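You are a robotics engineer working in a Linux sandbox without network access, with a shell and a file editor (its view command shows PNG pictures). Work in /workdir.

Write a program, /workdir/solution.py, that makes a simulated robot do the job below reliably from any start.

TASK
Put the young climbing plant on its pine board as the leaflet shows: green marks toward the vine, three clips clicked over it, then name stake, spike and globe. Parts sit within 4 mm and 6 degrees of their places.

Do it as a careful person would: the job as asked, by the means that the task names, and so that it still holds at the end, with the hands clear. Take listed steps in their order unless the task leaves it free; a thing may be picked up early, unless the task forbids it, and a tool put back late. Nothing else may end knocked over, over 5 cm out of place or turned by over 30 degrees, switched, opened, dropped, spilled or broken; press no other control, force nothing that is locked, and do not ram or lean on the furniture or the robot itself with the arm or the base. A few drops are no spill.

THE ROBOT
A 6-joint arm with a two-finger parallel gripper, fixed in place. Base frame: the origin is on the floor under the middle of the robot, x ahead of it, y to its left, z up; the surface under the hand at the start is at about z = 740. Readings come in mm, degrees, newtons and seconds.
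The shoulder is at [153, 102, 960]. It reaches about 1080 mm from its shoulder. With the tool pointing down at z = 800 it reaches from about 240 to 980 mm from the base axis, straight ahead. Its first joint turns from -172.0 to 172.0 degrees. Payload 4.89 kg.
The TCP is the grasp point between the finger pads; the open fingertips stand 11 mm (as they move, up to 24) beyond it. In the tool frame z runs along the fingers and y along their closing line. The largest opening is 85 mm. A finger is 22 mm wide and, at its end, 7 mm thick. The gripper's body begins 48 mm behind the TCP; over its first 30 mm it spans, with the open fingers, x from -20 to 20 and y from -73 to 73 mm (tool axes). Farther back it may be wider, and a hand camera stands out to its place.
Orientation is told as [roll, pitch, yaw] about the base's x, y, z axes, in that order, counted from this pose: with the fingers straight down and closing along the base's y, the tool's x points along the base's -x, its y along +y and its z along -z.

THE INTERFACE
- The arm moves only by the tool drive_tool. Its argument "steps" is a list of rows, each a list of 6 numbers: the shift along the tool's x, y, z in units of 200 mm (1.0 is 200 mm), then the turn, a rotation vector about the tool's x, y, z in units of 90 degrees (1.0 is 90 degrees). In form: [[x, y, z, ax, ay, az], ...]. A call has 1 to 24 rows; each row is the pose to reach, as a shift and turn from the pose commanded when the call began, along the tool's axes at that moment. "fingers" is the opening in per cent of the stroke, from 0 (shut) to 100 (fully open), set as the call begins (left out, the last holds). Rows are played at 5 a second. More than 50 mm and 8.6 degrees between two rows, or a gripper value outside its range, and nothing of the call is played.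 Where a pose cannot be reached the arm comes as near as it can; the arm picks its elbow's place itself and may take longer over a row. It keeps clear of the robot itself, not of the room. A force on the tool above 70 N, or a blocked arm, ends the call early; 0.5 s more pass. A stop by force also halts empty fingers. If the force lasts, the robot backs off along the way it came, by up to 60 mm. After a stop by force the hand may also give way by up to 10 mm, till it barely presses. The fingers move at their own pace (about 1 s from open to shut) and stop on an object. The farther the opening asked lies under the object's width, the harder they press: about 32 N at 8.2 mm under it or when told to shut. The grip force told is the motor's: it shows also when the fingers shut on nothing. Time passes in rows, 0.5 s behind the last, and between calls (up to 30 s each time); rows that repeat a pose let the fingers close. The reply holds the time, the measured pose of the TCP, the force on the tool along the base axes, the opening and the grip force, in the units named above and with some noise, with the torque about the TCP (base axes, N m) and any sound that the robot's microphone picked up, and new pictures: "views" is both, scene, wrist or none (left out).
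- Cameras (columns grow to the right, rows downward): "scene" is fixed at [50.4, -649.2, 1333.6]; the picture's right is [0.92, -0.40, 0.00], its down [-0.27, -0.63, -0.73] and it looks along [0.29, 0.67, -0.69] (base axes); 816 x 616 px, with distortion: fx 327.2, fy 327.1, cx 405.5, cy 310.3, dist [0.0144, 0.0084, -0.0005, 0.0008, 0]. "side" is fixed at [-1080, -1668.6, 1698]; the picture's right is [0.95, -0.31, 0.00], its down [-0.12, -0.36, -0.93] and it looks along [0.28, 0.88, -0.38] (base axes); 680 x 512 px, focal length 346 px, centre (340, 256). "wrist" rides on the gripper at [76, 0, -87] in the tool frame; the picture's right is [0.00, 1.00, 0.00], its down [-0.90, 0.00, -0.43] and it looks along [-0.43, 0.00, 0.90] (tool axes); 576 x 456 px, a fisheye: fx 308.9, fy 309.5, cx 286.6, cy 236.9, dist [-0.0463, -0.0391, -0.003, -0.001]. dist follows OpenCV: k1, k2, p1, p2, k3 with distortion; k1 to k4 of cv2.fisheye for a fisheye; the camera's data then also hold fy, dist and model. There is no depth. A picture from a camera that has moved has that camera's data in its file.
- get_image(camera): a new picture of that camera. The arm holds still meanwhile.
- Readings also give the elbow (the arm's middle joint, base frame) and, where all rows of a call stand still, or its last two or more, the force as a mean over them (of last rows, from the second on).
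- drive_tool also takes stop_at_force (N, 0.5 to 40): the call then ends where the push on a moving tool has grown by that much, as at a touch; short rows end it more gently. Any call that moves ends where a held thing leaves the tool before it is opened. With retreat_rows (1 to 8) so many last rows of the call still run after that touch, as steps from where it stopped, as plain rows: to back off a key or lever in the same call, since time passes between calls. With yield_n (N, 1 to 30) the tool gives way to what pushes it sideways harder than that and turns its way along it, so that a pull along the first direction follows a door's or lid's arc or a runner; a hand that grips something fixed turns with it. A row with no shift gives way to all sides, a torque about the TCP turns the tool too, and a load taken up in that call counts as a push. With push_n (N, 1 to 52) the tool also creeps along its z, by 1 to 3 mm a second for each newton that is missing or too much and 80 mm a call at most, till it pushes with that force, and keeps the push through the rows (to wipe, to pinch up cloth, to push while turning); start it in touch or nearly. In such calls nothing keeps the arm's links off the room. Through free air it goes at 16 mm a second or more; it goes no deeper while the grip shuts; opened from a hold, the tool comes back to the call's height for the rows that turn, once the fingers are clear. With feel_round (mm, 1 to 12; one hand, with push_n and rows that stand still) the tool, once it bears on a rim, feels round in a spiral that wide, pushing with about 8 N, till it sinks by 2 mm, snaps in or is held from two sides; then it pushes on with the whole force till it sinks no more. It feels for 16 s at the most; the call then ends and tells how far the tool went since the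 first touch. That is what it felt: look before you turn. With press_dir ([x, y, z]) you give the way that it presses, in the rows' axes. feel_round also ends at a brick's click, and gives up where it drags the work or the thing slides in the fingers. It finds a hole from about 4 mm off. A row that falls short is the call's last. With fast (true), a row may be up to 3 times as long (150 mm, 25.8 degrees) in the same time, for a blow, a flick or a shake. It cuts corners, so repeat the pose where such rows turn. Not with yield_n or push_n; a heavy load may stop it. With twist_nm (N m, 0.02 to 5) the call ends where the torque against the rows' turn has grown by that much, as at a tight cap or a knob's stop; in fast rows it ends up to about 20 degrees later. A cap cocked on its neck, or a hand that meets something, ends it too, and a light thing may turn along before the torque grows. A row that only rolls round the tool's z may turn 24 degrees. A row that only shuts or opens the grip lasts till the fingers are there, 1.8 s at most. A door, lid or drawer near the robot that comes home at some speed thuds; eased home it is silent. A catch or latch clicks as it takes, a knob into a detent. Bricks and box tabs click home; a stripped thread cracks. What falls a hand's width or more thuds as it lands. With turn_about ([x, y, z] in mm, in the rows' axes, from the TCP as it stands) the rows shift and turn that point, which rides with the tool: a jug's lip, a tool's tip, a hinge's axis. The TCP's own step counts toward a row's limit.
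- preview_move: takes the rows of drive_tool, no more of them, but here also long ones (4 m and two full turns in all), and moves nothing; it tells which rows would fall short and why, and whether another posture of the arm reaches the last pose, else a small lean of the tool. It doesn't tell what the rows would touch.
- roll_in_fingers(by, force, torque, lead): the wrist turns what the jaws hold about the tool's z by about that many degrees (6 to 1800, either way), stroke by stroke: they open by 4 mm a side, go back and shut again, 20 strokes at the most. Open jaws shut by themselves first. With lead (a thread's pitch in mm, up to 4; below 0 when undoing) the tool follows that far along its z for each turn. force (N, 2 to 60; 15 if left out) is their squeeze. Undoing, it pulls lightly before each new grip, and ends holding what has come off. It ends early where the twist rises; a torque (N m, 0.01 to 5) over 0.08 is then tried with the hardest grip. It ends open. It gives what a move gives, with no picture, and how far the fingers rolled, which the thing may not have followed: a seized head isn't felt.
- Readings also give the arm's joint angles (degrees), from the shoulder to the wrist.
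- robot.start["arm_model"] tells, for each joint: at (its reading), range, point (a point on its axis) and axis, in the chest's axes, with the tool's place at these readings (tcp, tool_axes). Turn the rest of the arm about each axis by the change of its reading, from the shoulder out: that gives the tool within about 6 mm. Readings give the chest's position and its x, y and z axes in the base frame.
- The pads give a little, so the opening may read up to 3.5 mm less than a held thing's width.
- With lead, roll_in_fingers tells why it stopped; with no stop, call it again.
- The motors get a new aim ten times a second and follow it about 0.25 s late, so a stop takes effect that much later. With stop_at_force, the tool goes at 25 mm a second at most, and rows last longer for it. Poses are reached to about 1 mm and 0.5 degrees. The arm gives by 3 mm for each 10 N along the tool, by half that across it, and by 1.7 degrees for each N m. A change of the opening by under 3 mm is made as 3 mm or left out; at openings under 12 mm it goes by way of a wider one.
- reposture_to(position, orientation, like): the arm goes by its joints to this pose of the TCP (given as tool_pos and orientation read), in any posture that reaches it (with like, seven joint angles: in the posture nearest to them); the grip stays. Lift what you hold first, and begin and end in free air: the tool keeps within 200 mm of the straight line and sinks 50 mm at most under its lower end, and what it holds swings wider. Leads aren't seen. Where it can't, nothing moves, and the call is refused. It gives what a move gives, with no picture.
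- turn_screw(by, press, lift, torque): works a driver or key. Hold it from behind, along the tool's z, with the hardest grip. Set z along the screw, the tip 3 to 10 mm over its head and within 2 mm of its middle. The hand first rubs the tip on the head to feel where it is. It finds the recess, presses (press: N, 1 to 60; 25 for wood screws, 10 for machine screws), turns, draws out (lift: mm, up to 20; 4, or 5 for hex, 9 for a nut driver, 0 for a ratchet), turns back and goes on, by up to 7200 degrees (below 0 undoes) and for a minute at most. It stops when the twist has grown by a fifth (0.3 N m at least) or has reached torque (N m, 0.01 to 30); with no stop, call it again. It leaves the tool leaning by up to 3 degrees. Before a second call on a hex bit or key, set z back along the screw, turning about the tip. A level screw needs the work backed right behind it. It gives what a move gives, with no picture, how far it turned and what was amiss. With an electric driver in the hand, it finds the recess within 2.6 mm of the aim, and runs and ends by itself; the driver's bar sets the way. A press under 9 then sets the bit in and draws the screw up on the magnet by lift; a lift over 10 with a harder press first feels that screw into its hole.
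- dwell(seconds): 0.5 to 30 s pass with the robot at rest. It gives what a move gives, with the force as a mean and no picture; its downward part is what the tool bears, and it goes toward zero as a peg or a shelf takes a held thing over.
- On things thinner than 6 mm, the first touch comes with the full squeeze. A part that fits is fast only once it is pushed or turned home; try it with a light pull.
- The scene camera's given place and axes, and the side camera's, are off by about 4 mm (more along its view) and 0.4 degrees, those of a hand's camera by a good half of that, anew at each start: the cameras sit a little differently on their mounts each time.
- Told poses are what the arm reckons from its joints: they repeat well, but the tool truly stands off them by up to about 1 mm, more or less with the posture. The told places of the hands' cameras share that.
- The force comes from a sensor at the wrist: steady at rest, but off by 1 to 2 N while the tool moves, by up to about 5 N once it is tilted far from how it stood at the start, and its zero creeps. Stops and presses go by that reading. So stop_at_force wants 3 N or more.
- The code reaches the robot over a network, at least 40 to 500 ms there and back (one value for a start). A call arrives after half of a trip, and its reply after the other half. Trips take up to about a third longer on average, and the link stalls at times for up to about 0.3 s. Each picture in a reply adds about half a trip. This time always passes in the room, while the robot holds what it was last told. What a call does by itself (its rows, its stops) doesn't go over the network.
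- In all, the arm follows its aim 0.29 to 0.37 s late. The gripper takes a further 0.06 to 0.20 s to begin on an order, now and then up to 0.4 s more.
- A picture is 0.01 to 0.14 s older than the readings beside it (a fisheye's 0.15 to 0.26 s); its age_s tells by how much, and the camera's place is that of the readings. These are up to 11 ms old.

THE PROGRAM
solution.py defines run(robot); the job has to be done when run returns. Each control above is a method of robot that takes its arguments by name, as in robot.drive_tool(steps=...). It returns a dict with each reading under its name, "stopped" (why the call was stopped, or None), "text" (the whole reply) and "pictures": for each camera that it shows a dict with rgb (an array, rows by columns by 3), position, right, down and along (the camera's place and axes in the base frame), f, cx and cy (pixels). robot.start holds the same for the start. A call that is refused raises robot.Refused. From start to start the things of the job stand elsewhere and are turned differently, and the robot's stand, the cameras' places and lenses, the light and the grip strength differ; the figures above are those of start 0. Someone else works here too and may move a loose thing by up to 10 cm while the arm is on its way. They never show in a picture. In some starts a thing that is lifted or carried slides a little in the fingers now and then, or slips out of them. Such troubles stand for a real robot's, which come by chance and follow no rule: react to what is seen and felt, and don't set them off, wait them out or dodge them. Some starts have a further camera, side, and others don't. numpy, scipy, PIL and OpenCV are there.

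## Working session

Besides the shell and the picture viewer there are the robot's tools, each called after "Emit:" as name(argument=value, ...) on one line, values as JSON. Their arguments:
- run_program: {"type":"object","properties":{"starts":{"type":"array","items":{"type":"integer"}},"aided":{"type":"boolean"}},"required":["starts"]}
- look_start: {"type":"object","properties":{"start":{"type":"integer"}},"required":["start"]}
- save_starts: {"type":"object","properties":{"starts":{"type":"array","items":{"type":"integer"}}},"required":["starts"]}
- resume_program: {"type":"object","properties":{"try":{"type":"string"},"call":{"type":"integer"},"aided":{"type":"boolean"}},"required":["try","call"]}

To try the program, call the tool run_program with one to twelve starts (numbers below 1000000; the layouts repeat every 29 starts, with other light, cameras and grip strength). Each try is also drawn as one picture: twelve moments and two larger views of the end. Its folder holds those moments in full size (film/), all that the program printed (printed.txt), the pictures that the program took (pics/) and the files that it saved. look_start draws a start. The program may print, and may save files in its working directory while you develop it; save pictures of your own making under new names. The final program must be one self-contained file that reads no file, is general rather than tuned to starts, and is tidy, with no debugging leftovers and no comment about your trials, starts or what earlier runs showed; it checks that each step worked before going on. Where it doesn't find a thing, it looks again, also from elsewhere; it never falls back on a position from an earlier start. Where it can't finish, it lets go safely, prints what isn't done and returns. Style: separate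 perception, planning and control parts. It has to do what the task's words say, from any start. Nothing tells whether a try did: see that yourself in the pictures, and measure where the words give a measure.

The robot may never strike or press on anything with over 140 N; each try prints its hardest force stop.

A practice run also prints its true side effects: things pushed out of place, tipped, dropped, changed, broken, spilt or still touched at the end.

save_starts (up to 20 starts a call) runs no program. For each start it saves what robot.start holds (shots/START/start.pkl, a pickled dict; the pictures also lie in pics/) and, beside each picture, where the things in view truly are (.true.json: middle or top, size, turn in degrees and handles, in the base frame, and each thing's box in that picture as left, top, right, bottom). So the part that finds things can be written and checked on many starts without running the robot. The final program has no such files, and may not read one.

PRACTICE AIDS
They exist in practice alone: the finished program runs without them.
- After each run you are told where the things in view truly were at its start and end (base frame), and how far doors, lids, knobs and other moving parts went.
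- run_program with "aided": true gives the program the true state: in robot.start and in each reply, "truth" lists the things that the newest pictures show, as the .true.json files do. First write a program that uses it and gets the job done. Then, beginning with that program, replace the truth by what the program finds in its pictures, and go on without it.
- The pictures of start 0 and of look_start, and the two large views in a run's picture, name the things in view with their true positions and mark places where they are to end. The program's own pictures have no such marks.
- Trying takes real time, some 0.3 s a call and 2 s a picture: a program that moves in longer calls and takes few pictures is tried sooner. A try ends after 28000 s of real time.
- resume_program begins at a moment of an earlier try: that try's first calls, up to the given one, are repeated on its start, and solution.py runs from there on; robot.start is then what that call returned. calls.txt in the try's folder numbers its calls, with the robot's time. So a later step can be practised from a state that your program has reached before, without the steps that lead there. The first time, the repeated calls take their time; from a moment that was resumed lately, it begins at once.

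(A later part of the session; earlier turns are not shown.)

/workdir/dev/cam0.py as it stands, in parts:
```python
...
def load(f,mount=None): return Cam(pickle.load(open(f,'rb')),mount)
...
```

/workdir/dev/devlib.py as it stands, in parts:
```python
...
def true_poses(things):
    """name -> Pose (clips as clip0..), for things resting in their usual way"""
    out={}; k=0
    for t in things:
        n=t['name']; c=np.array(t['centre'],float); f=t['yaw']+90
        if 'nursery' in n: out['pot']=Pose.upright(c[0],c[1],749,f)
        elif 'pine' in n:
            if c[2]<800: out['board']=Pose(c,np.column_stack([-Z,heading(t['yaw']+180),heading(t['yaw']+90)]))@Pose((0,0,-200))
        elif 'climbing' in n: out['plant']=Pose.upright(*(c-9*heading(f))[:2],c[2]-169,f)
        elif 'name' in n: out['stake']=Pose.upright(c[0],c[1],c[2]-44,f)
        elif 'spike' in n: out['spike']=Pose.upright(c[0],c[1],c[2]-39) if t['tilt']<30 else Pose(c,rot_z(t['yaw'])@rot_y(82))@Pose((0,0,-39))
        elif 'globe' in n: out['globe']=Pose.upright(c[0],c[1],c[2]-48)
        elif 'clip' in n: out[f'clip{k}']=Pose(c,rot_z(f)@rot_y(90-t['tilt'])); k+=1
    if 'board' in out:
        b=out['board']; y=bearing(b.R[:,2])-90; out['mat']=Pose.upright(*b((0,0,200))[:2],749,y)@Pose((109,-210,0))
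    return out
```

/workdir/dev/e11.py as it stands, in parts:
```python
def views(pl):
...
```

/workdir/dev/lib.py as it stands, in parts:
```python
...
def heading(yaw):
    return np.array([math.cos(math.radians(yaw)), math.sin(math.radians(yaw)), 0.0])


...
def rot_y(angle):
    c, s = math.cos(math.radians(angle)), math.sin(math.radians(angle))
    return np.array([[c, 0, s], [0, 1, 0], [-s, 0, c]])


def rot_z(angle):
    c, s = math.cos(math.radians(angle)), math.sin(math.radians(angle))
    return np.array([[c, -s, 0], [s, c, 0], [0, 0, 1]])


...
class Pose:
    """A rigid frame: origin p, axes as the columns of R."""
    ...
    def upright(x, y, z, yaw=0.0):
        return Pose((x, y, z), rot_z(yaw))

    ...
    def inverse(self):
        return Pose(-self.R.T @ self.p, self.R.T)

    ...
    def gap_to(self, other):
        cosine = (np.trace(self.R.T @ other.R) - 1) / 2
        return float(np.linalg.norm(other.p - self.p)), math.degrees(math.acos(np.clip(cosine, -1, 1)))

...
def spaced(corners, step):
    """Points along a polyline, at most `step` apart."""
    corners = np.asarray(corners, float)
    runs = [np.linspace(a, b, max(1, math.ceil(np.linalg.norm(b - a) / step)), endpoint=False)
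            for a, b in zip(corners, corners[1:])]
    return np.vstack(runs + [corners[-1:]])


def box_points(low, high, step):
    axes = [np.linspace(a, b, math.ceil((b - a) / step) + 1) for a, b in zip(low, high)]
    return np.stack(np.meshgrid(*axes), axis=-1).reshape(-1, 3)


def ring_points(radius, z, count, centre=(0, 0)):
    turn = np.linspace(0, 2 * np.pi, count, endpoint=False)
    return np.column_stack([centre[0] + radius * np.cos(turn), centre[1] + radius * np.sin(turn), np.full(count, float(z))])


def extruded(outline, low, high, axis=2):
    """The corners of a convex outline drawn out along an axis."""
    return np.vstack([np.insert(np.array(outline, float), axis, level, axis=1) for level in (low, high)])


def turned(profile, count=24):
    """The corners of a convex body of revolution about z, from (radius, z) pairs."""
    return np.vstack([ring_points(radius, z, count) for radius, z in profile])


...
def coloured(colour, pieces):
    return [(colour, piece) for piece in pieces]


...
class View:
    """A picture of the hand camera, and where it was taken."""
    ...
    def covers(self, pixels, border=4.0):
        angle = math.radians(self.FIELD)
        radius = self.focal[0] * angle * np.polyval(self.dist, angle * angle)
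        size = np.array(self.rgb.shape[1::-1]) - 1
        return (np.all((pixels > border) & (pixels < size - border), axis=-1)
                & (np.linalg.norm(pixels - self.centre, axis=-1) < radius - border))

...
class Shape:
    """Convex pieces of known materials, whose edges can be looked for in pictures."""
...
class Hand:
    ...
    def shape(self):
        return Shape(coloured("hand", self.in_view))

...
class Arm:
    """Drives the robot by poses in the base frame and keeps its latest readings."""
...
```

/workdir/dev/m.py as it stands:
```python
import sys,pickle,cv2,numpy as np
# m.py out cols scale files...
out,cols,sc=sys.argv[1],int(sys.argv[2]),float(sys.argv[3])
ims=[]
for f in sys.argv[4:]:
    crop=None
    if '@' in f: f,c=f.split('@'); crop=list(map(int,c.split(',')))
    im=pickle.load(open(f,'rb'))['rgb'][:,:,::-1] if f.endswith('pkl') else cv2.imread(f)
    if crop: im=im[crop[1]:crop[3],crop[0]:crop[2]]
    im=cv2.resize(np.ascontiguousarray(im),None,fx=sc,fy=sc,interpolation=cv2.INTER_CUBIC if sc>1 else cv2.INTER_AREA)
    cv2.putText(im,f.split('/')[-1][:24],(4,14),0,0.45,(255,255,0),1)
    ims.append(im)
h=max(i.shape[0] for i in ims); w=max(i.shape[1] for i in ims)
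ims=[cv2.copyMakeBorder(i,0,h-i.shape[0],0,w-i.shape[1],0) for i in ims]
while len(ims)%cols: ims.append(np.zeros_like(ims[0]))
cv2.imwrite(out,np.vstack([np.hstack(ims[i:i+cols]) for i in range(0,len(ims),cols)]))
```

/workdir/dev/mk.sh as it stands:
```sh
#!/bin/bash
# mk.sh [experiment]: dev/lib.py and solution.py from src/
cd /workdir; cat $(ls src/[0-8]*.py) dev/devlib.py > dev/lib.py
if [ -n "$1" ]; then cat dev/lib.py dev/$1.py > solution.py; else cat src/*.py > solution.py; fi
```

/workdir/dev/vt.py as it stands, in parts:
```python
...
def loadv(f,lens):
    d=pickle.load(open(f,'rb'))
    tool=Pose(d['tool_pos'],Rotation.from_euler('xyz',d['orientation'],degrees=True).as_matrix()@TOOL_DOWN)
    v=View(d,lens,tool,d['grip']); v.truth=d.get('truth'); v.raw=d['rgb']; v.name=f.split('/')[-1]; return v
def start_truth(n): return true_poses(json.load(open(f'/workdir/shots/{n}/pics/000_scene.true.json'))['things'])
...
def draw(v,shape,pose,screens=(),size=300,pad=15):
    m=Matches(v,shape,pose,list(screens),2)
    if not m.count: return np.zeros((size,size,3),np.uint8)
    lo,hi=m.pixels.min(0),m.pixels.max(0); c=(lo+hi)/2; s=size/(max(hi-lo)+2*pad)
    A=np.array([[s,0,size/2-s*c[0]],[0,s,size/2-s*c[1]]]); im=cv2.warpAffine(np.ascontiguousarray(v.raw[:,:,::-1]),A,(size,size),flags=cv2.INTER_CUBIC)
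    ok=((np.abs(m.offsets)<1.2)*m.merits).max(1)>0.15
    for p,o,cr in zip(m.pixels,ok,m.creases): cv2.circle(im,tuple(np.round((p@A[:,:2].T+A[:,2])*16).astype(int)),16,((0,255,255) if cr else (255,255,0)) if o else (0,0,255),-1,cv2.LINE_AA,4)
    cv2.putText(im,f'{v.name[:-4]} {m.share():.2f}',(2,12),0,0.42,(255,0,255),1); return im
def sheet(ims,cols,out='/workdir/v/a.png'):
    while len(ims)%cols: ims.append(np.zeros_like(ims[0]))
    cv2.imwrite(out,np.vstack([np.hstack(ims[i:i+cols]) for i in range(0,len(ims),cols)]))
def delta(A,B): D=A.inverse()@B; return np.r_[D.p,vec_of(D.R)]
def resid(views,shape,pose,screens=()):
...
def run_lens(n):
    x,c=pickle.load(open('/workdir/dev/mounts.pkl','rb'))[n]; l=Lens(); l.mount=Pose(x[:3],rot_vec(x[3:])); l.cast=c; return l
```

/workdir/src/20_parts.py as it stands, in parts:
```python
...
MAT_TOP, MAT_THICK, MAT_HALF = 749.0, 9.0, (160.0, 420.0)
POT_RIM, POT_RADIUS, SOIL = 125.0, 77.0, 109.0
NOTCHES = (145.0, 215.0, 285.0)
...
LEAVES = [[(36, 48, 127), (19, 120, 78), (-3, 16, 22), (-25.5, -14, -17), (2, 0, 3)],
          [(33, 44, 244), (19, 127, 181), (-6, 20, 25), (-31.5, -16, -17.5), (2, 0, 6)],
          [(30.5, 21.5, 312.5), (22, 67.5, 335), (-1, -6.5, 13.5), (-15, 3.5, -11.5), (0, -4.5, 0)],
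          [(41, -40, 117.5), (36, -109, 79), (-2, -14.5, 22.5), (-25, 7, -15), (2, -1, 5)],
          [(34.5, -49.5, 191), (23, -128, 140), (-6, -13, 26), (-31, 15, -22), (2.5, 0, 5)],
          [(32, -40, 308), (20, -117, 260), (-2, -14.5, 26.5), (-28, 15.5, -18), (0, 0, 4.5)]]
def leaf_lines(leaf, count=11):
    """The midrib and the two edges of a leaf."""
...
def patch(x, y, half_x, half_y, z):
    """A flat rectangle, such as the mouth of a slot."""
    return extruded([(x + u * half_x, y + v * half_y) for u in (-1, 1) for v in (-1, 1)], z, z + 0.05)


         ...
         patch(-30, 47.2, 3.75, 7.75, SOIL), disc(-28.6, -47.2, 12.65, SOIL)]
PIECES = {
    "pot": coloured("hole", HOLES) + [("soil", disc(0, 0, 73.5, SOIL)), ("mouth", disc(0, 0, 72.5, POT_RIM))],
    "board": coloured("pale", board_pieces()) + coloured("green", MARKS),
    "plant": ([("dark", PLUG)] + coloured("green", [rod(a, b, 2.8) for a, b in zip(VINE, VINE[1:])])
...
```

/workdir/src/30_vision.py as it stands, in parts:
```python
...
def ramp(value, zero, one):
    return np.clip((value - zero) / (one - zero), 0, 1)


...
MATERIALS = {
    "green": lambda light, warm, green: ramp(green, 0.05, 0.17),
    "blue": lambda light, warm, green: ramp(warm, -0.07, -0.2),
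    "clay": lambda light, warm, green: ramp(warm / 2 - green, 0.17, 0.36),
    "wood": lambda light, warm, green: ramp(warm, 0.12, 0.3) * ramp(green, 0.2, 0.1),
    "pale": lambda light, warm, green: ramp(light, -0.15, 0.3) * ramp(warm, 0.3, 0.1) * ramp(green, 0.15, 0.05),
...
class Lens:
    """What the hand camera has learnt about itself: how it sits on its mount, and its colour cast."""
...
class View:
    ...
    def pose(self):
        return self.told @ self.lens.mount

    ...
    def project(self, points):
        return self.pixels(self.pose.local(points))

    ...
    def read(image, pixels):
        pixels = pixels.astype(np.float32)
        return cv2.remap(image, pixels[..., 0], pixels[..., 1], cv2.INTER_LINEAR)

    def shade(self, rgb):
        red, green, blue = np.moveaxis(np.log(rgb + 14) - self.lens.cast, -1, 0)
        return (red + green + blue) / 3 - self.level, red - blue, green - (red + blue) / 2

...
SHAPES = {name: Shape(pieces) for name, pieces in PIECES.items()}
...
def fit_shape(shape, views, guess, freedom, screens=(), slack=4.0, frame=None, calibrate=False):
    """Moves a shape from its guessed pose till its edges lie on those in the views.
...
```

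View /workdir/v/a.png

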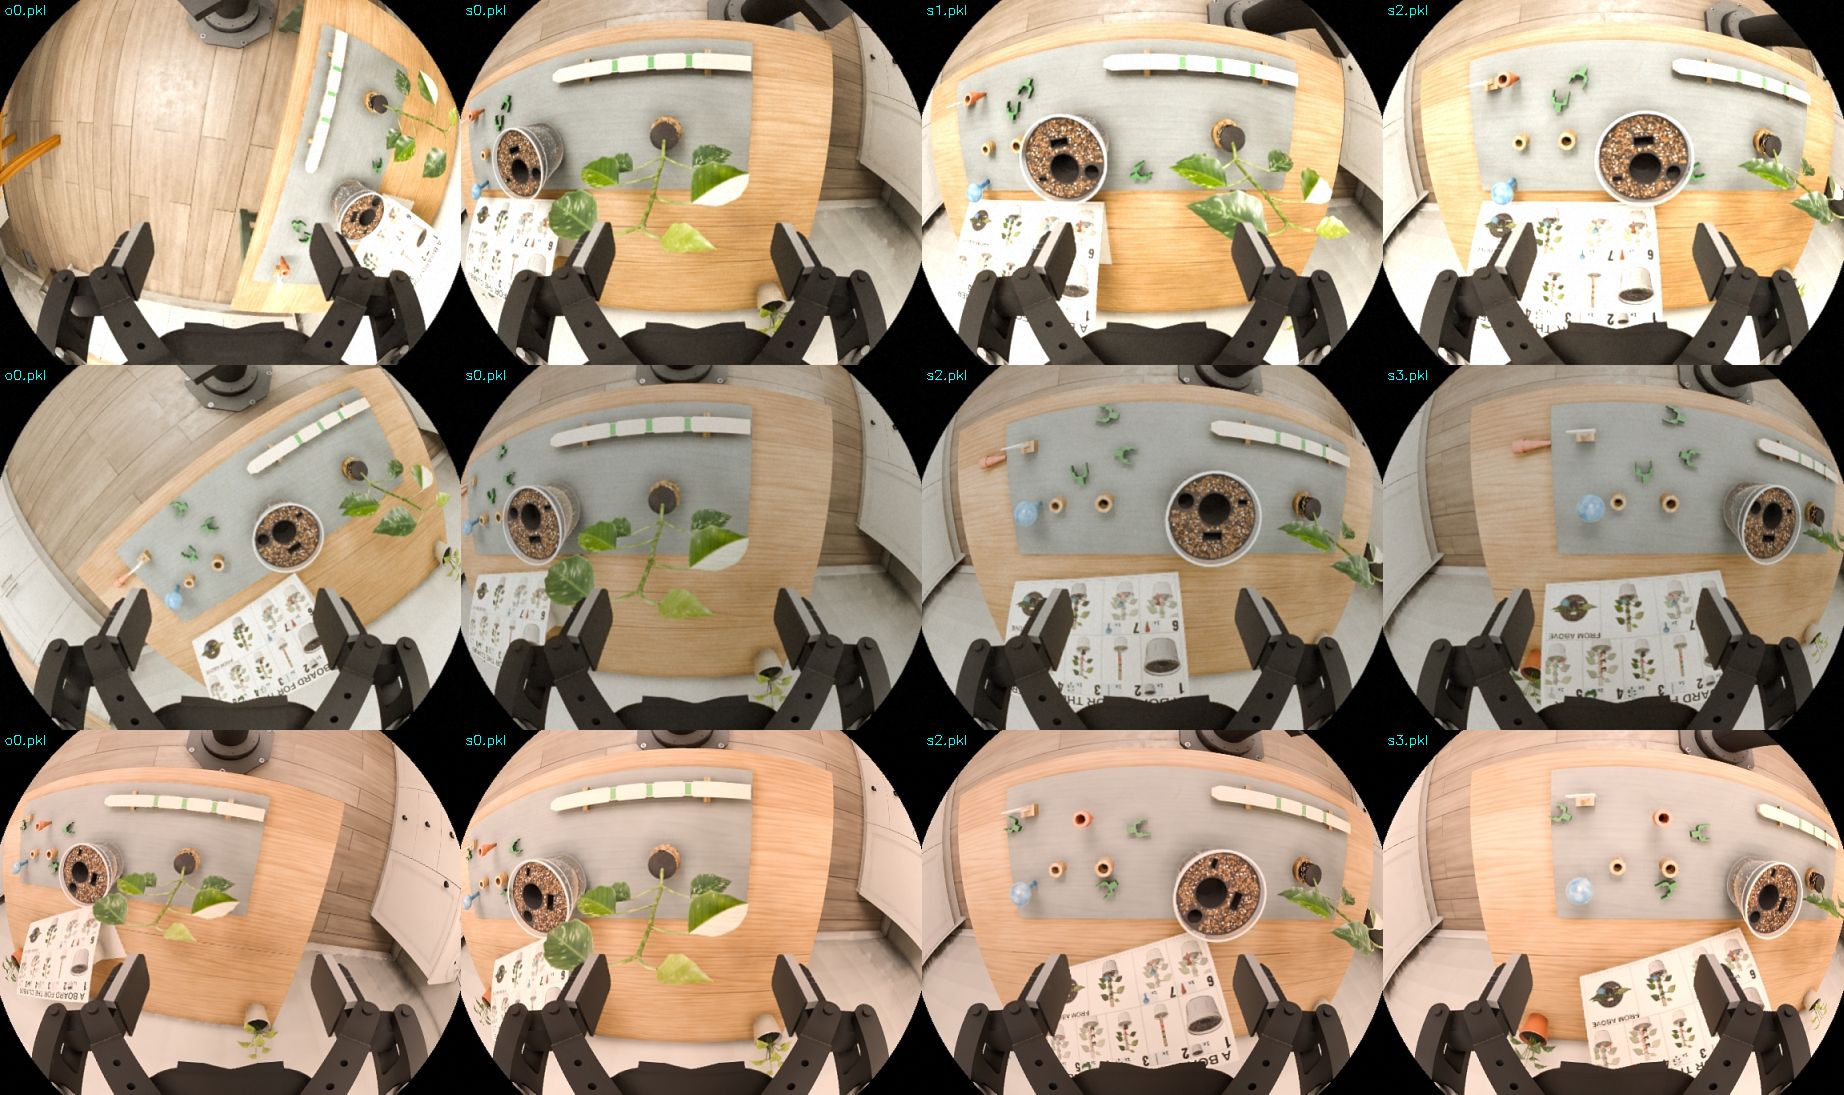

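```bash
cd /workdir
python3 dev/m.py v/a.png 8 1.2 $(for n in 13 14 17 18 21 28 5 9; do echo runs/029_start$n/stake.pkl@195,140,380,330; done) $(for n in 13 14 17 18 21 28 5 9; do echo runs/029_start$n/plant.pkl@195,140,380,330; done); python3 dev/m.py v/b.png 6 0.52 runs/026_start0/s{0,1,2,3,4,5}.pkl runs/020_start0/{b0,b1,b2,p0,p1,p2}.pkl;  python3 dev/m.py v/a.png 1 1 v/a.png v/b.png
```

```text
(no output)
```

View /workdir/v/a.png

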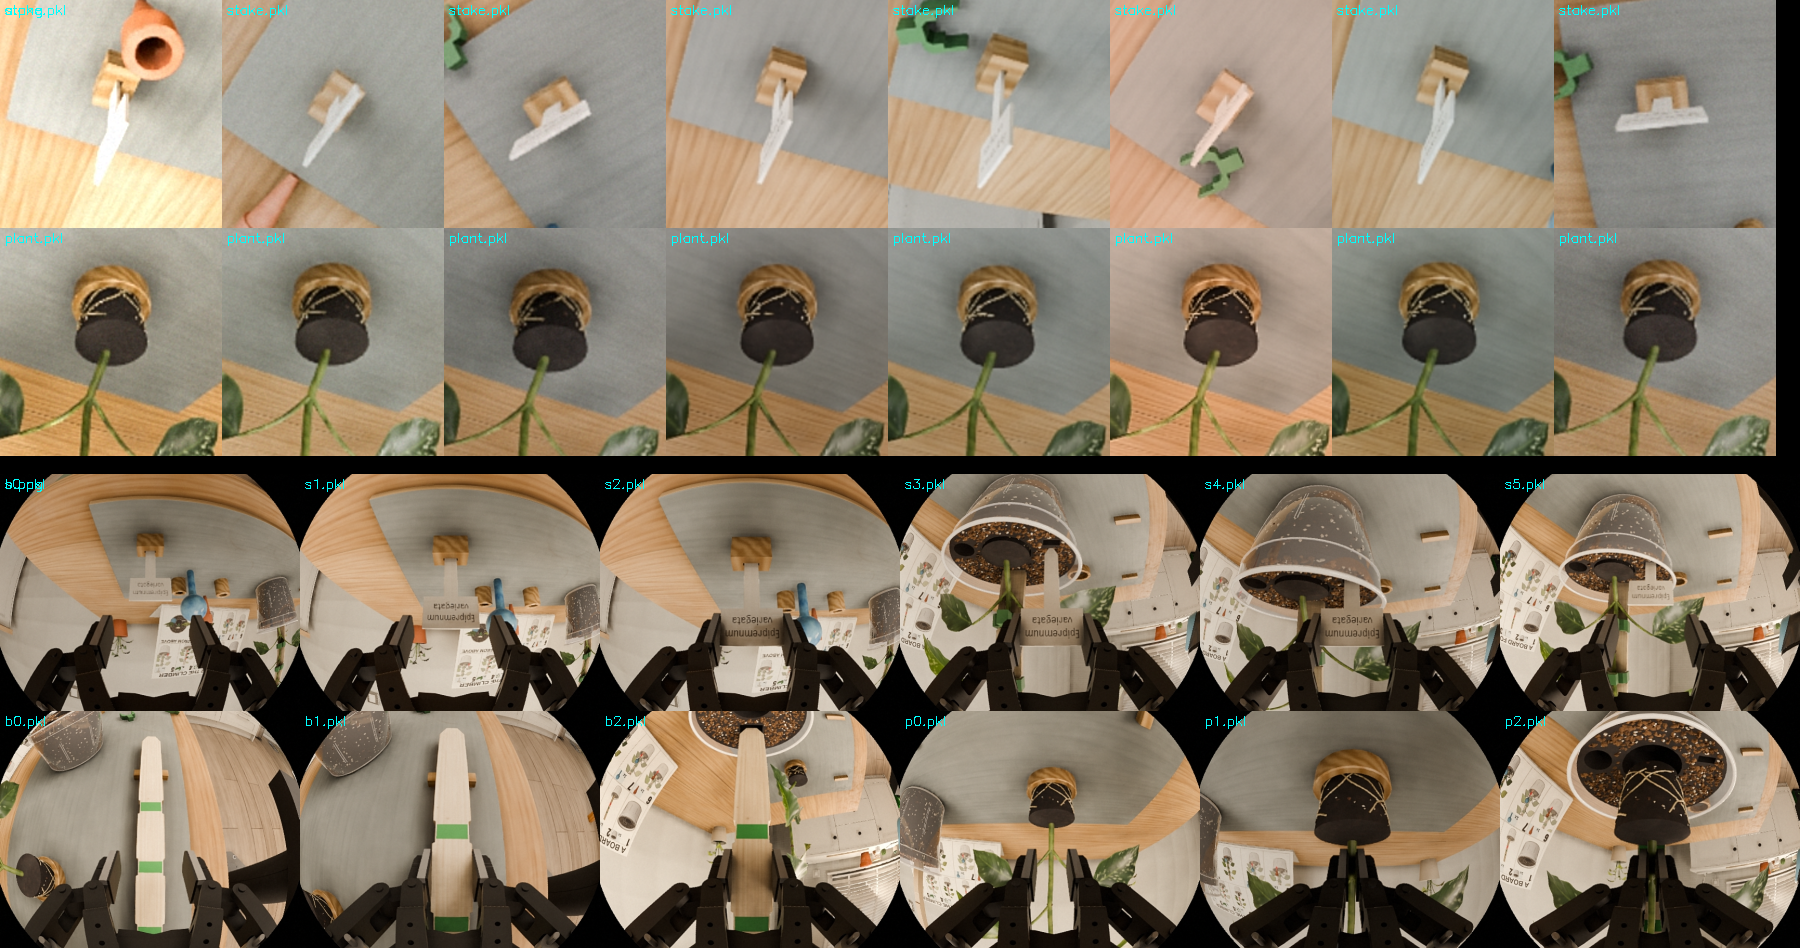

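```bash
cd /workdir && python3 - <<'E'
import re
s=open('src/30_vision.py').read()
s=s.replace('''    "clay": lambda light, warm, green: ramp(warm / 2 - green, 0.17, 0.36),
''','''    "clay": lambda light, warm, green: ramp(0.35 * warm - green, 0.0, 0.3),
    "plastic": lambda light, warm, green: ramp(green - 0.3 * np.maximum(warm, 0), 0.04, 0.14),
    "grey": lambda light, warm, green: ramp(np.hypot(warm, 2 * green), 0.22, 0.08),
''')
open('src/30_vision.py','w').write(s)
s=open('src/20_parts.py').read()
s=s.replace('''PIECES = {
''','''PIECES = {
    "mat": [("grey", patch(0, 0, *MAT_HALF, -0.05))],
''')
open('src/20_parts.py','w').write(s)
E
cat > src/35_search.py <<'E'


# ======================================================================================
# Perception: searching the bench
# ======================================================================================

def mirrored(points):
    return np.vstack([points, np.multiply(points, (1, -1, 1))])


def along_board(levels, side):
    return mirrored([(-6, side, level) for level in levels])


# Clues to a part: a material, points of the part that should show it, and points that should not.
PLAIN_STRETCHES = (10, 25, 70, 115, 180, 250, 320, 370, 393)
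CLUES = {
    "pot": [("soil", ring_points(62, SOIL, 12), ring_points(92, SOIL, 12)),
            ("hole", np.vstack([ring_points(17, SOIL, 6, (-16, 0)), mirrored([(30, 10, SOIL), (30, 3, SOIL)]),
                                ring_points(6, SOIL, 3, (-28.6, -47.2)), [(-30, 47.2, SOIL)]]),
             mirrored([(-54, 12, SOIL), (50, 12, SOIL), (30, 36, SOIL), (0, 45, SOIL)]))],
    "board": [("plastic", along_board(NOTCHES, 6), along_board(np.add.outer(NOTCHES, (-15, 15)).ravel(), 6)),
              ("pale", along_board(PLAIN_STRETCHES, 5), along_board(PLAIN_STRETCHES, 24)),
              ("pale", along_board((8, 392), 3), along_board((-12, 412), 3))],
    "plant": [("dark", ring_points(16, 50, 6, (-4, 0)), ring_points(38, 50, 8)),
              ("green", [(36, 0, z) for z in (110, 150, 190)] + [leaf_lines(leaf)[0][4] for leaf in LEAVES],
               mirrored([(36, 18, 130), (36, 20, 200), (-10, 0, 50)]))],
    "clip": [("plastic", mirrored([(-18, 3, 7), (-12, 3, 7), (-6, 3, 7), (-3, 11, 7), (3, 13, 7), (11, 15, 7), (18, 15, 7)]),
              mirrored([(8, 3, 7), (17, 6, 7), (-16, 14, 7), (-28, 2, 7), (28, 14, 7), (8, 24, 7)]))],
    "stake": [("wood", mirrored([(-6, 10, 18), (6, 10, 18)]), ring_points(30, 18, 8)),
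              ("pale", mirrored([(0, 18, 82), (0, 8, 82), (0, 18, 66), (0, 3, 66)]), mirrored([(0, 32, 82), (-14, 12, 82), (14, 12, 82)]))],
    "spike": [("clay", np.vstack([ring_points(12, 78, 8), [(0, 0, 20), (0, 0, 40), (0, 0, 60)]]), ring_points(24, 70, 8))],
    "globe": [("blue", np.vstack([ring_points(17, 72, 8), [(0, 0, 72), (0, 0, 15), (0, 0, 35)]]), ring_points(33, 72, 8))],
}
# The ways a part can rest on the bench, and whether its heading matters then.
RESTS = {
    "pot": [(Pose(), True)],
    "board": [(Pose((-200, 0, 18), rot_y(90)), True)],
    "plant": [(Pose(), True)],
    "clip": [(Pose((0, 0, 7)), True)],
    "stake": [(Pose((0, 0, 4)), True)],
    "spike": [(Pose(), False), (Pose((-39, 0, 4), rot_y(79)), True)],
    "globe": [(Pose(), False), (Pose((-48, 0, 5), rot_y(75)), True)],
}


def ground(spots):
    """The bench's height under points given in the mat's frame, eased over the mat's edge."""
    return -MAT_THICK * ramp((np.abs(spots[..., :2]) - MAT_HALF).max(axis=-1), -6, 14)


class Chart:
    """A patch of the bench seen from above, pieced together from several views."""

    def __init__(self, views, frame, middle, half, step, stepped=True):
        self.views, self.frame, self.step = views, frame, step
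        axes = [np.arange(m - h, m + h + step / 2, step) for m, h in zip(middle, half)]
        self.spots = np.stack(np.meshgrid(*axes, [0.0], indexing="ij"), axis=-1)[:, :, 0]
        if stepped:
            self.spots[..., 2] = ground(self.spots)
        self._shades = {}

    def layer(self, rule, height):
        """The mean of a rule over the views at a height above the bench, and where there was any view."""
        if height not in self._shades:
            points, self._shades[height] = self.frame(self.spots + height * Z).astype(np.float32), []
            for view in self.views:
                local = view.pose.local(points)
                pixels = view.pixels(local)
                weight = (view.read(view.open_area, pixels) > 0.9) * (300 / np.linalg.norm(local, axis=-1)) ** 3
                self._shades[height].append((view.shade(view.read(view.rgb, pixels)), weight.astype(np.float32)))
        total = sum(weight for _, weight in self._shades[height])
        return sum(rule(*shade) * weight for shade, weight in self._shades[height]) / (total + 1e-6), total > 0

    def shifted(self, layer, by):
        """For each spot, the layer's value at a given offset from it."""
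        move = np.array([[1, 0, -round(by[1] / self.step)], [0, 1, -round(by[0] / self.step)]], np.float32)
        return cv2.warpAffine(layer, move, layer.shape[::-1], flags=cv2.INTER_NEAREST)

    def guesses(self, kind, count):
        """The likeliest poses of a part, with their scores, best first."""
        layers, options = {}, []
        for rest, headed in RESTS[kind]:
            turn = 1.5 if kind == "board" else 7.5
            best = np.full(self.spots.shape[:2], -np.inf, np.float32)
            yaws = np.zeros_like(best)
            for yaw in np.arange(0, 360, turn) if headed else [0.0]:
                score = np.zeros_like(best)
                for material, inside, outside in CLUES[kind]:
                    for points, sign in ((inside, 1), (outside, -1)):
                        for point in rest(points) @ rot_z(yaw).T:
                            key = material, 6 * round(max(point[2], 0) / 6)
                            if key not in layers:
                                layers[key] = self.layer(MATERIALS[material], key[1])[0].astype(np.float32)
                            score += self.shifted(layers[key], point) * (sign / len(points) / len(CLUES[kind]))
                yaws[score > best] = yaw
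                best = np.maximum(best, score)
            for _ in range(count):
                index = np.unravel_index(np.argmax(best), best.shape)
                spot = self.spots[index]
                options.append((float(best[index]), self.frame @ Pose.upright(*spot, yaws[index]) @ rest))
                best[np.linalg.norm(self.spots - spot, axis=-1) < 16] = -np.inf
        return sorted(options, key=lambda option: -option[0])[:count]


def find_mat(views):
    """The pose of the grey mat on the wooden bench, x away from the robot, and how much of its rim shows."""
    chart = Chart(views, Pose((0, 0, MAT_TOP)), (450, 0), (800, 1200), 8.0, stepped=False)
    warmth, seen = chart.layer(lambda light, warm, green: warm, 0)
    warmth, seen = warmth.astype(np.float32), seen.astype(np.float32)
    corners = np.array([(1, 1), (-1, 1), (-1, -1), (1, -1), (1, 1)]) * MAT_HALF
    rim = spaced(corners, 45.0)[:-1]
    outward = np.sign(rim) * (np.abs(rim) >= np.subtract(MAT_HALF, 1))
    best = (-math.inf, None)
    for yaw in np.arange(0, 180, 1.5):
        turn, score = rot_z(yaw)[:2, :2], 0.0
        for inner, outer in zip((rim - 16 * outward) @ turn.T, (rim + 12 * outward) @ turn.T):
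            step = np.clip(chart.shifted(warmth, outer) - chart.shifted(warmth, inner), -0.2, 0.2)
            score = score + step * chart.shifted(seen, inner) * chart.shifted(seen, outer) / (0.2 * len(rim))
        index = np.unravel_index(np.argmax(score), score.shape)
        if score[index] > best[0]:
            centre = chart.frame(chart.spots[index])
            best = float(score[index]), Pose.upright(*centre, yaw if heading(yaw) @ centre > 0 else yaw - 180)
    return best[1], best[0]


def colour_cast(views, mat):
    """The tint that the camera gives to the grey mat."""
    points, shades = mat(box_points((-140, -400, 0), (140, 400, 0), 20.0))[None], []
    for view in views:
        pixels = view.project(points)
        shades.append(np.log(view.read(view.rgb, pixels)[view.read(view.open_area, pixels) > 0.9] + 14))
    shades = np.vstack(shades)
    return np.median(shades - shades.mean(axis=1, keepdims=True), axis=0)
E
python3 - <<'E'
s=open('/workdir/dev/devlib.py').read()
s=s.replace("rot_z(t['yaw'])@rot_y(82))","rot_z(t['yaw']+90)@rot_y(82))")
open('/workdir/dev/devlib.py','w').write(s)
E
dev/mk.sh; cat > dev/t12.py <<'E'
from vt import *
for D in sorted(glob.glob('runs/029_*')):
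    n=int(D.split('start')[1]); W=start_truth(n); lens=Lens()
    O=[loadv(D+'/o0.pkl',lens)]; t=time.time(); M,sc=find_mat(O); lens.cast=colour_cast(O,M)
    s=fit_shape(SHAPES['mat'],O,M,(15,15,.01,.01,.01,2),slack=12)
    S=[loadv(f,lens) for f in sorted(glob.glob(D+'/s?.pkl'))]; lens.cast=colour_cast(S,s.pose)
    s2=fit_shape(SHAPES['mat'],S,s.pose,(15,15,.01,.01,.01,2),slack=8)
    print(n,'mat',round(sc,2),delta(W['mat'],M)[[0,1,5]],delta(W['mat'],s.pose)[[0,1,5]],round(s.share,2),delta(W['mat'],s2.pose)[[0,1,5]],round(s2.share,2),round(time.time()-t,1))
    for kind in CLUES:
        t=time.time(); ch=Chart(S,s2.pose,(0,0),(240,540),2.5); G=ch.guesses(kind,6 if kind=='clip' else 3); out=[]
        for sc,P in G:
            c=SHAPES[kind].centre
            k=min((k for k in W if k.startswith(kind)),key=lambda k:np.linalg.norm(W[k](c)-P(c))); d=np.linalg.norm(W[k](c)-P(c))
            out.append(f'{sc:.2f}'+(f'({d:.0f}mm,{W[k].gap_to(P)[1]:.0f}d)' if d<40 else ''))
        print('   ',kind,*out,round(time.time()-t,1),'s')
E
python3 dev/t12.py
```

```text
13 mat 0.7 [ 0.13 -5.21 -0.5 ] [ 1.5  -3.75  0.28] 0.7 [ 4.37 -1.09  0.22] 0.54 3.8
    pot 0.83(4mm,2d) 0.53(19mm,111d) 0.49(18mm,99d) 0.6 s
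    board 0.75(5mm,0d) 0.52(32mm,180d) 0.41 3.0 s
    plant 0.79(1mm,0d) 0.56(16mm,8d) 0.52(16mm,0d) 0.8 s
    clip 0.90(1mm,4d) 0.89(5mm,4d) 0.71(1mm,5d) 0.53(13mm,109d) 0.51(19mm,94d) 0.49(16mm,168d) 0.3 s
    stake 0.55 0.53(18mm,172d) 0.51 0.4 s
    spike 0.71(12mm,44d) 0.59 0.52 0.7 s
    globe 0.77(2mm,44d) 0.59(14mm,44d) 0.50 0.7 s
14 mat 0.86 [-7. 12.  0.] [-0.03  2.03  0.05] 0.78 [-0.88  0.06  0.01] 0.83 4.2
    pot 0.82(5mm,0d) 0.49(32mm,113d) 0.49(22mm,105d) 0.5 s
    board 0.85(3mm,2d) 0.54(28mm,177d) 0.50 2.9 s
    plant 0.84(1mm,0d) 0.55(16mm,8d) 0.54(19mm,0d) 1.1 s
    clip 0.93(3mm,2d) 0.91(3mm,2d) 0.89(2mm,6d) 0.55(14mm,174d) 0.55(15mm,92d) 0.54(16mm,96d) 0.3 s
    stake 0.48 0.46 0.44(8mm,7d) 0.5 s
    spike 0.34 0.33 0.32 0.8 s
    globe 0.98(3mm,0d) 0.61 0.49(13mm,0d) 0.8 s
17 mat 0.92 [  2.17 -10.39  -0.5 ] [ 2.34 -5.23 -0.39] 0.81 [ 1.46 -4.57 -0.38] 0.85 4.7
    pot 0.85(1mm,0d) 0.56(17mm,8d) 0.52(24mm,105d) 0.6 s
    board 0.92(2mm,1d) 0.57(29mm,180d) 0.47(15mm,6d) 3.6 s
    plant 0.89(4mm,0d) 0.54(17mm,7d) 0.52(15mm,0d) 1.0 s
    clip 0.95(6mm,18d) 0.89(5mm,3d) 0.88(3mm,5d) 0.60(15mm,107d) 0.58(20mm,68d) 0.56(20mm,155d) 0.4 s
    stake 0.65(1mm,180d) 0.48 0.46 0.5 s
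    spike 0.84(2mm,47d) 0.44 0.40 0.9 s
    globe 0.95(8mm,47d) 0.57 0.51(25mm,47d) 0.8 s
18 mat 0.94 [-11.   0.   0.] [-2.27  0.36 -0.16] 0.83 [-0.72 -0.38 -0.19] 0.71 4.1
    pot 0.78(6mm,2d) 0.49(11mm,17d) 0.48(30mm,111d) 0.5 s
    board 0.86(5mm,0d) 0.58(27mm,177d) 0.45 3.0 s
    plant 0.84(4mm,0d) 0.58(26mm,135d) 0.56(16mm,7d) 0.8 s
    clip 0.99(1mm,1d) 0.96(3mm,0d) 0.83(3mm,0d) 0.57(15mm,112d) 0.53(20mm,105d) 0.52(19mm,96d) 0.3 s
    stake 0.71(18mm,172d) 0.58 0.57 0.4 s
    spike 0.71(6mm,0d) 0.57 0.56 0.7 s
    globe 0.84(4mm,0d) 0.61 0.53 0.6 s
21 mat 0.88 [ 2.02  4.23 -1.5 ] [-1.    1.32 -0.36] 0.76 [-1.69  1.01 -0.37] 0.82 3.9
    pot 0.84(5mm,0d) 0.49(22mm,105d) 0.47(31mm,112d) 0.5 s
    board 0.86(6mm,0d) 0.57(27mm,177d) 0.51 3.6 s
    plant 0.88(6mm,7d) 0.70(10mm,0d) 0.53(19mm,0d) 0.9 s
    clip 0.97(7mm,2d) 0.92(1mm,2d) 0.62(11mm,178d) 0.57(21mm,174d) 0.53(15mm,122d) 0.53(4mm,1d) 0.4 s
    stake 0.66(12mm,7d) 0.48 0.47(7mm,180d) 0.4 s
    spike 0.60(6mm,45d) 0.50 0.42 0.7 s
    globe 0.96(2mm,45d) 0.64 0.59 0.7 s
28 mat 0.65 [ 4.14 -2.13  0.  ] [-2.42 -1.63 -0.15] 0.79 [-1.08 -0.32 -0.08] 0.81 4.8
    pot 0.78(3mm,2d) 0.51(23mm,111d) 0.50(33mm,107d) 0.7 s
    board 0.78(4mm,0d) 0.53(30mm,180d) 0.41 4.0 s
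    plant 0.88(3mm,0d) 0.53(18mm,7d) 0.52(15mm,22d) 1.1 s
    clip 0.90(6mm,7d) 0.90(2mm,5d) 0.88(3mm,1d) 0.53(21mm,166d) 0.52(17mm,93d) 0.51(15mm,172d) 0.4 s
    stake 0.45 0.42 0.40 0.7 s
    spike 0.63(8mm,45d) 0.42(10mm,45d) 0.41 1.0 s
    globe 0.93(2mm,45d) 0.61 0.44(38mm,139d) 1.0 s
5 mat 0.56 [-8.59 10.6   1.5 ] [-3.49  4.08 -0.1 ] 0.8 [-3.47 -2.51 -0.14] 0.82 4.2
    pot 0.81(8mm,0d) 0.48(33mm,112d) 0.48(33mm,98d) 0.5 s
    board 0.88(1mm,0d) 0.56(26mm,177d) 0.45(15mm,0d) 4.2 s
    plant 0.85(7mm,7d) 0.57(29mm,135d) 0.56(8mm,8d) 1.0 s
    clip 0.96(5mm,4d) 0.93(6mm,1d) 0.85(5mm,0d) 0.56(21mm,176d) 0.55(17mm,94d) 0.53(16mm,98d) 0.3 s
    stake 0.71(7mm,0d) 0.52(16mm,8d) 0.50 0.5 s
    spike 0.74(8mm,45d) 0.34 0.32 0.9 s
    globe 0.93(3mm,45d) 0.48(20mm,45d) 0.47 0.9 s
9 mat 0.82 [ 0. -4.  0.] [-3.5  -4.98  0.31] 0.74 [-3.74 -3.5   0.37] 0.75 4.2
    pot 0.74(5mm,1d) 0.50(21mm,106d) 0.44(25mm,112d) 0.6 s
    board 0.90(6mm,2d) 0.56(26mm,179d) 0.46 3.0 s
    plant 0.86(14mm,0d) 0.72(3mm,0d) 0.50(18mm,0d) 1.0 s
    clip 0.91(5mm,7d) 0.91(8mm,4d) 0.87(4mm,6d) 0.60(19mm,176d) 0.55(21mm,105d) 0.55(16mm,98d) 0.3 s
    stake 0.69(7mm,0d) 0.52 0.47 0.5 s
    spike 0.57(8mm,0d) 0.51 0.43 0.9 s
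    globe 0.98(4mm,0d) 0.60 0.53(36mm,168d) 0.8 s
```

```bash
cd /workdir && cat > dev/t13.py <<'E'
from vt import *
from mpl import *
E
cat > dev/t13.py <<'E'
from vt import *
FIX={'holder1':[turned([(17,0),(17,34)])+(45,-180,0)],'holder2':[turned([(16,0),(16,34)])+(45,-260,0)],
 'block':[extruded([(-93+u*12,-350+v*17) for u in(-1,1) for v in(-1,1)],0,22)],
 'ring':[turned([(32,0),(32,20)])+(35,250,0)],
 'cr1':[extruded([(-109+u*26,80+v*6) for u in(-1,1) for v in(-1,1)],0,12)],'cr2':[extruded([(-109+u*26,340+v*6) for u in(-1,1) for v in(-1,1)],0,12)]}
ims=[]
for n in (14,17,28):
    D=f'runs/029_start{n}'; W=start_truth(n); lens=run_lens(n); M=W['mat']
    S=[loadv(f,lens) for f in sorted(glob.glob(D+'/s?.pkl'))]; s=fit_shape(SHAPES['mat'],S,M,(15,15,.01,.01,.01,2),slack=8); print(n,delta(M,s.pose)); M=s.pose
    V=[loadv(f,lens) for f in sorted(glob.glob(D+'/*.pkl'))]
    for k,p in FIX.items():
        sh=Shape(coloured('wood',p)); c=M(sh.centre)
        VV=sorted([v for v in V if v.covers(v.project(c[None]),30)[0]],key=lambda v:np.linalg.norm(v.pose.p-c))[:5]
        r=fit_shape(sh,VV,M,(5,5,.01,.01,.01,.01),slack=4); print('  ',k,delta(M,r.pose)[:2],r.shares,resid(VV,sh,r.pose))
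        ims.append(draw(VV[0],sh,r.pose,size=290,pad=12))
sheet(ims,6)
E
python3 dev/t13.py
```

```text
14 [ 2.67 -1.47 -0.   -0.    0.   -0.23]
   holder1 [-5.15 -9.45] [0.76 0.8  0.79 0.73 0.64] {'wood': (-0.31, 0.54)}
   holder2 [ 2.54 -5.48] [0.06 0.04 0.07 0.09 0.  ] {'wood': (0.08, 0.43)}
   block [3.5 0.4] [0.7  0.71 0.49 0.74 0.82] {'wood': (0.01, 0.6)}
   ring [-4.23  1.  ] [0.39 0.4  0.52 0.54 0.95] {'wood': (-0.24, 0.78)}
   cr1 [-1.39 10.41] [0.35 0.3  0.39 0.2  0.49] {'wood': (-0.31, 0.47)}
   cr2 [ -0.88 -10.14] [0.36 0.35 0.51 0.48 0.56] {'wood': (-0.41, 0.61)}
17 [ 1.04 -1.3  -0.    0.    0.   -0.21]
   holder1 [-6.4  -9.49] [0.78 0.76 0.78 0.89 0.87] {'wood': (-0.5, 0.7)}
   holder2 [-2.98 -3.76] [0.12 0.03 0.   0.06 0.2 ] {'wood': (-0.39, 0.67)}
   block [ 1.25 -0.08] [0.98 0.66 0.51 0.53 0.65] {'wood': (0.03, 0.81)}
   ring [-4.87  1.97] [0.4  0.41 0.71 0.47 0.59] {'wood': (-0.18, 0.58)}
   cr1 [-2.77  9.89] [0.31 0.35 0.29 0.29 0.3 ] {'wood': (-0.1, 0.44)}
   cr2 [  0.15 -10.12] [0.34 0.39 0.34 0.   0.52] {'wood': (-0.2, 0.42)}
28 [ 1.71 -1.82 -0.   -0.    0.    0.03]
   holder1 [-5.56 -9.35] [0.69 0.91 0.87 0.92 0.94] {'wood': (-0.34, 0.36)}
   holder2 [ 0.09 -2.58] [0.12 0.06 0.07 0.01 0.08] {'wood': (-0.01, 0.38)}
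   block [2.35 0.57] [0.87 0.52 0.52 1.   0.93] {'wood': (-0.0, 0.26)}
   ring [-3.99  1.86] [0.43 0.46 0.6  0.4  0.9 ] {'wood': (-0.19, 0.63)}
   cr1 [-2.09 10.59] [0.29 0.3  0.21 0.27 0.35] {'wood': (-0.15, 0.43)}
   cr2 [  0.36 -10.02] [0.42 0.29 0.48 0.22 0.56] {'wood': (-0.11, 0.55)}
```

View /workdir/v/a.png

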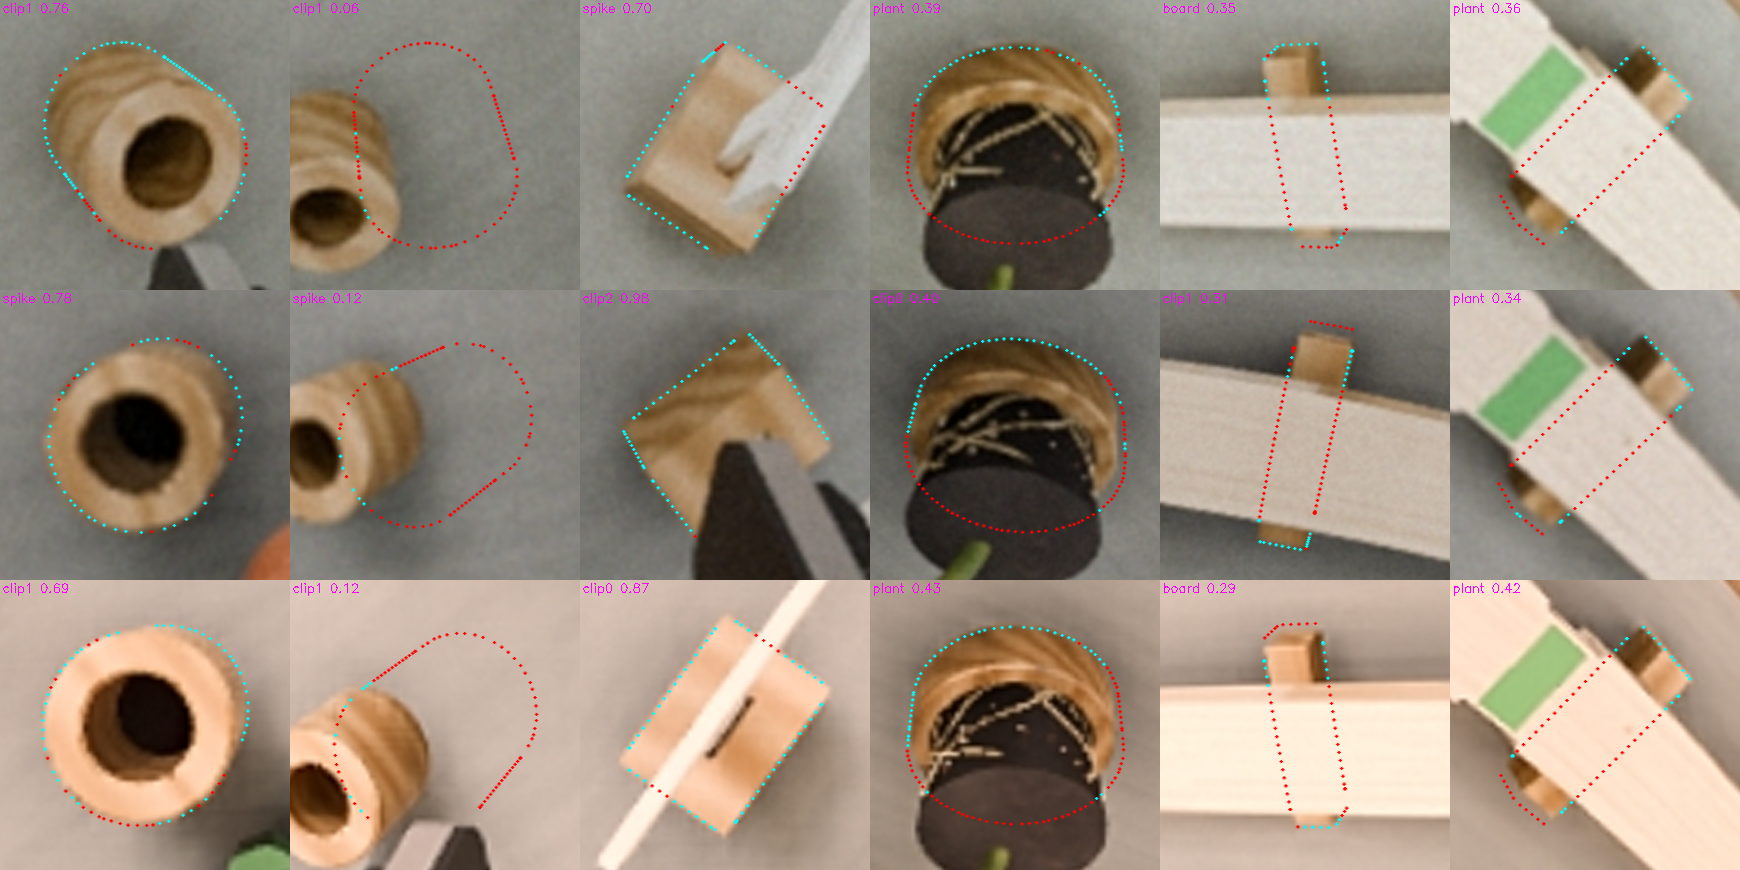

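```bash
cd /workdir && cat > dev/t14.py <<'E'
from vt import *
for n in (0,1,5,13,17,28,35):
    s=pickle.load(open(f'shots/{n}/start.pkl','rb')); a=Arm(type('R',(),{'start':s})); v=View(s['pictures']['wrist'],Lens(),a.pose,85); C=a.pose.inverse()@v.told
    print(n,C.p,C.R[:,2],C.R[:,0],v.focal,v.centre,v.rgb.shape,s['tool_pos'],s['orientation'],s['grip_width'])
sh=Shape(coloured('wood',[turned([(14,0),(14,30)])+(40,-280,0)]))
for n in (14,17,28):
    D=f'runs/029_start{n}'; W=start_truth(n); lens=run_lens(n); M=W['mat']@Pose((1,0,0)); c=M(sh.centre)
    V=[loadv(f,lens) for f in sorted(glob.glob(D+'/*.pkl'))]
    VV=sorted([v for v in V if v.covers(v.project(c[None]),30)[0]],key=lambda v:np.linalg.norm(v.pose.p-c))[:5]
    r=fit_shape(sh,VV,M,(5,5,3,.01,.01,.01),slack=4); print(delta(M,r.pose)[:3],r.shares,resid(VV,sh,r.pose))
E
python3 dev/t14.py; tail -12 runs/028_start0/printed.txt | cut -c1-330; tail -8 runs/027_start0/printed.txt | cut -c1-250; tail -5 runs/028_start0/calls.txt | cut -c1-250
```

```text
0 [ 76.    0.3 -86.6] [-0.43 -0.    0.9 ] [0. 1. 0.] [308.9 309.5] [286.6 236.9] (456, 576, 3) [563.0, -278.1, 1086.0] [0.0, 0.0, 0.0] 85.1
1 [ 76.1  -0.5 -86.2] [-0.43 -0.    0.9 ] [-0.  1.  0.] [308.9 309.5] [286.6 236.9] (456, 576, 3) [565.6, 77.3, 1107.0] [0.0, 0.0, 0.0] 85.0
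5 [ 76.4   -0.53 -86.3 ] [-0.43  0.    0.9 ] [ 0.  1. -0.] [308.9 309.5] [286.6 236.9] (456, 576, 3) [434.2, -346.3, 1108.2] [0.0, 0.0, -0.1] 85.3
13 [ 75.8   -0.47 -86.2 ] [-0.43 -0.    0.9 ] [-0.  1. -0.] [308.9 309.5] [286.6 236.9] (456, 576, 3) [484.0, -339.9, 1092.4] [0.0, 0.0, 0.1] 85.1
17 [ 75.3    0.35 -86.2 ] [-0.43 -0.    0.9 ] [0. 1. 0.] [308.9 309.5] [286.6 236.9] (456, 576, 3) [151.6, 537.3, 1049.8] [0.1, 0.0, 0.0] 85.1
28 [ 75.1   0.  -86.3] [-0.43 -0.    0.9 ] [-0.  1.  0.] [308.9 309.5] [286.6 236.9] (456, 576, 3) [259.3, 365.6, 1124.3] [0.0, 0.0, 0.0] 85.0
35 [ 74.9  -0.1 -86.5] [-0.43  0.    0.9 ] [ 0.  1. -0.] [308.9 309.5] [286.6 236.9] (456, 576, 3) [417.5, -171.8, 1056.7] [0.0, 0.0, 0.0] 85.2
[  0.94 -10.98  -0.52] [0.74 0.88 0.6  0.88 0.  ] {'wood': (0.3, 0.43)}
[ -2.54 -11.01  -0.72] [0.67 0.9  0.   0.97 0.89] {'wood': (0.48, 0.51)}
[ -0.09 -10.67  -0.19] [0.78 0.64 0.82 0.91 0.9 ] {'wood': (0.33, 0.4)}
   truth [('globe', [604.0, -333.0, 933.0], 33.0, 12), ('plant', [580.0, -287.0, 980.0], -27.0, 0)]
 t 555.1 p [594.3, -341.9, 947.4] o [0.5, -80.0, 42.6] F [-2.0, -5.5, -6.7] w 47.6 10.1  []
   truth [('globe', [606.0, -331.0, 922.0], 32.0, 10), ('plant', [580.0, -287.0, 980.0], -27.0, 0)]
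 t 557.3 p [603.5, -334.3, 944.4] o [0.4, -70.0, 42.7] F [-2.1, -5.3, -6.2] w 47.6 9.8  []
   truth [('globe', [612.0, -327.0, 917.0], 32.0, 0), ('plant', [580.0, -287.0, 980.0], -27.0, 0)]
 t 560.2 p [603.4, -334.4, 919.4] o [0.3, -70.0, 42.8] F [-1.7, -5.5, -3.8] w 47.6 9.8 stopped in row 8: the force on the tool changed by []
   truth [('globe', [612.0, -327.0, 892.0], 32.0, 0), ('plant', [580.0, -287.0, 980.0], -27.0, 0), ('spike', [611.0, -326.0, 843.0], -174.0, 0)]
   truth [('globe', [611.0, -327.0, 892.0], 32.0, 0), ('spike', [611.0, -326.0, 843.0], -174.0, 0)]
   truth [('globe', [611.0, -327.0, 892.0], 32.0, 0), ('spike', [611.0, -326.0, 843.0], -174.0, 0), ('plant', [580.0, -287.0, 980.0], -27.0, 0), ('stake', [526.0, -290.0, 868.0], -27.0, 6), ('board', [595.0, -254.0, 979.0], -27.0, 90), ('clip', [589.0, -266.0, 994.0], -27.0, 90), ('clip', [589.0, -266.0, 924.0], -27.0, 90), ('cl
   truth [('spike', [611.0, -327.0, 843.0], -174.0, 0), ('pot', [582.0, -280.0, 811.0], -27.0, 0), ('plant', [580.0, -287.0, 980.0], -27.0, 0), ('stake', [526.0, -290.0, 868.0], -27.0, 6)]
cmd 51 t 534.0 p [519.4, -549.6, 824.3] o [0.4, -70.0, -20.2] F [-2.5, -3.2, -3.9] w 51.5 0.0  []
cmd 47 t 536.0 p [519.3, -549.6, 824.3] o [0.4, -70.0, -20.2] F [-2.5, -3.2, -3.8] w 47.6 0.6  []
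cmd 44 t 538.2 p [519.3, -549.5, 824.4] o [0.3, -70.0, -20.2] F [-2.6, -3.2, -3.7] w 47.6 9.5  []
   truth [('globe', [530.0, -553.0, 797.0], -31.0, 0)]
 t 540.5 p [519.6, -549.5, 874.2] o [0.4, -70.0, -20.2] F [-1.9, -3.2, -5.2] w 47.6 9.8  []
   truth [('globe', [530.0, -553.0, 847.0], -31.0, 0)]
   truth [('globe', [577.0, -359.0, 940.0], 32.0, 0), ('spike', [611.0, -327.0, 843.0], -174.0, 0)]
293 564.7 s drive_tool
294 564.9 s get_image
295 565.1 s get_image
296 566.6 s drive_tool
297 566.8 s get_image
```

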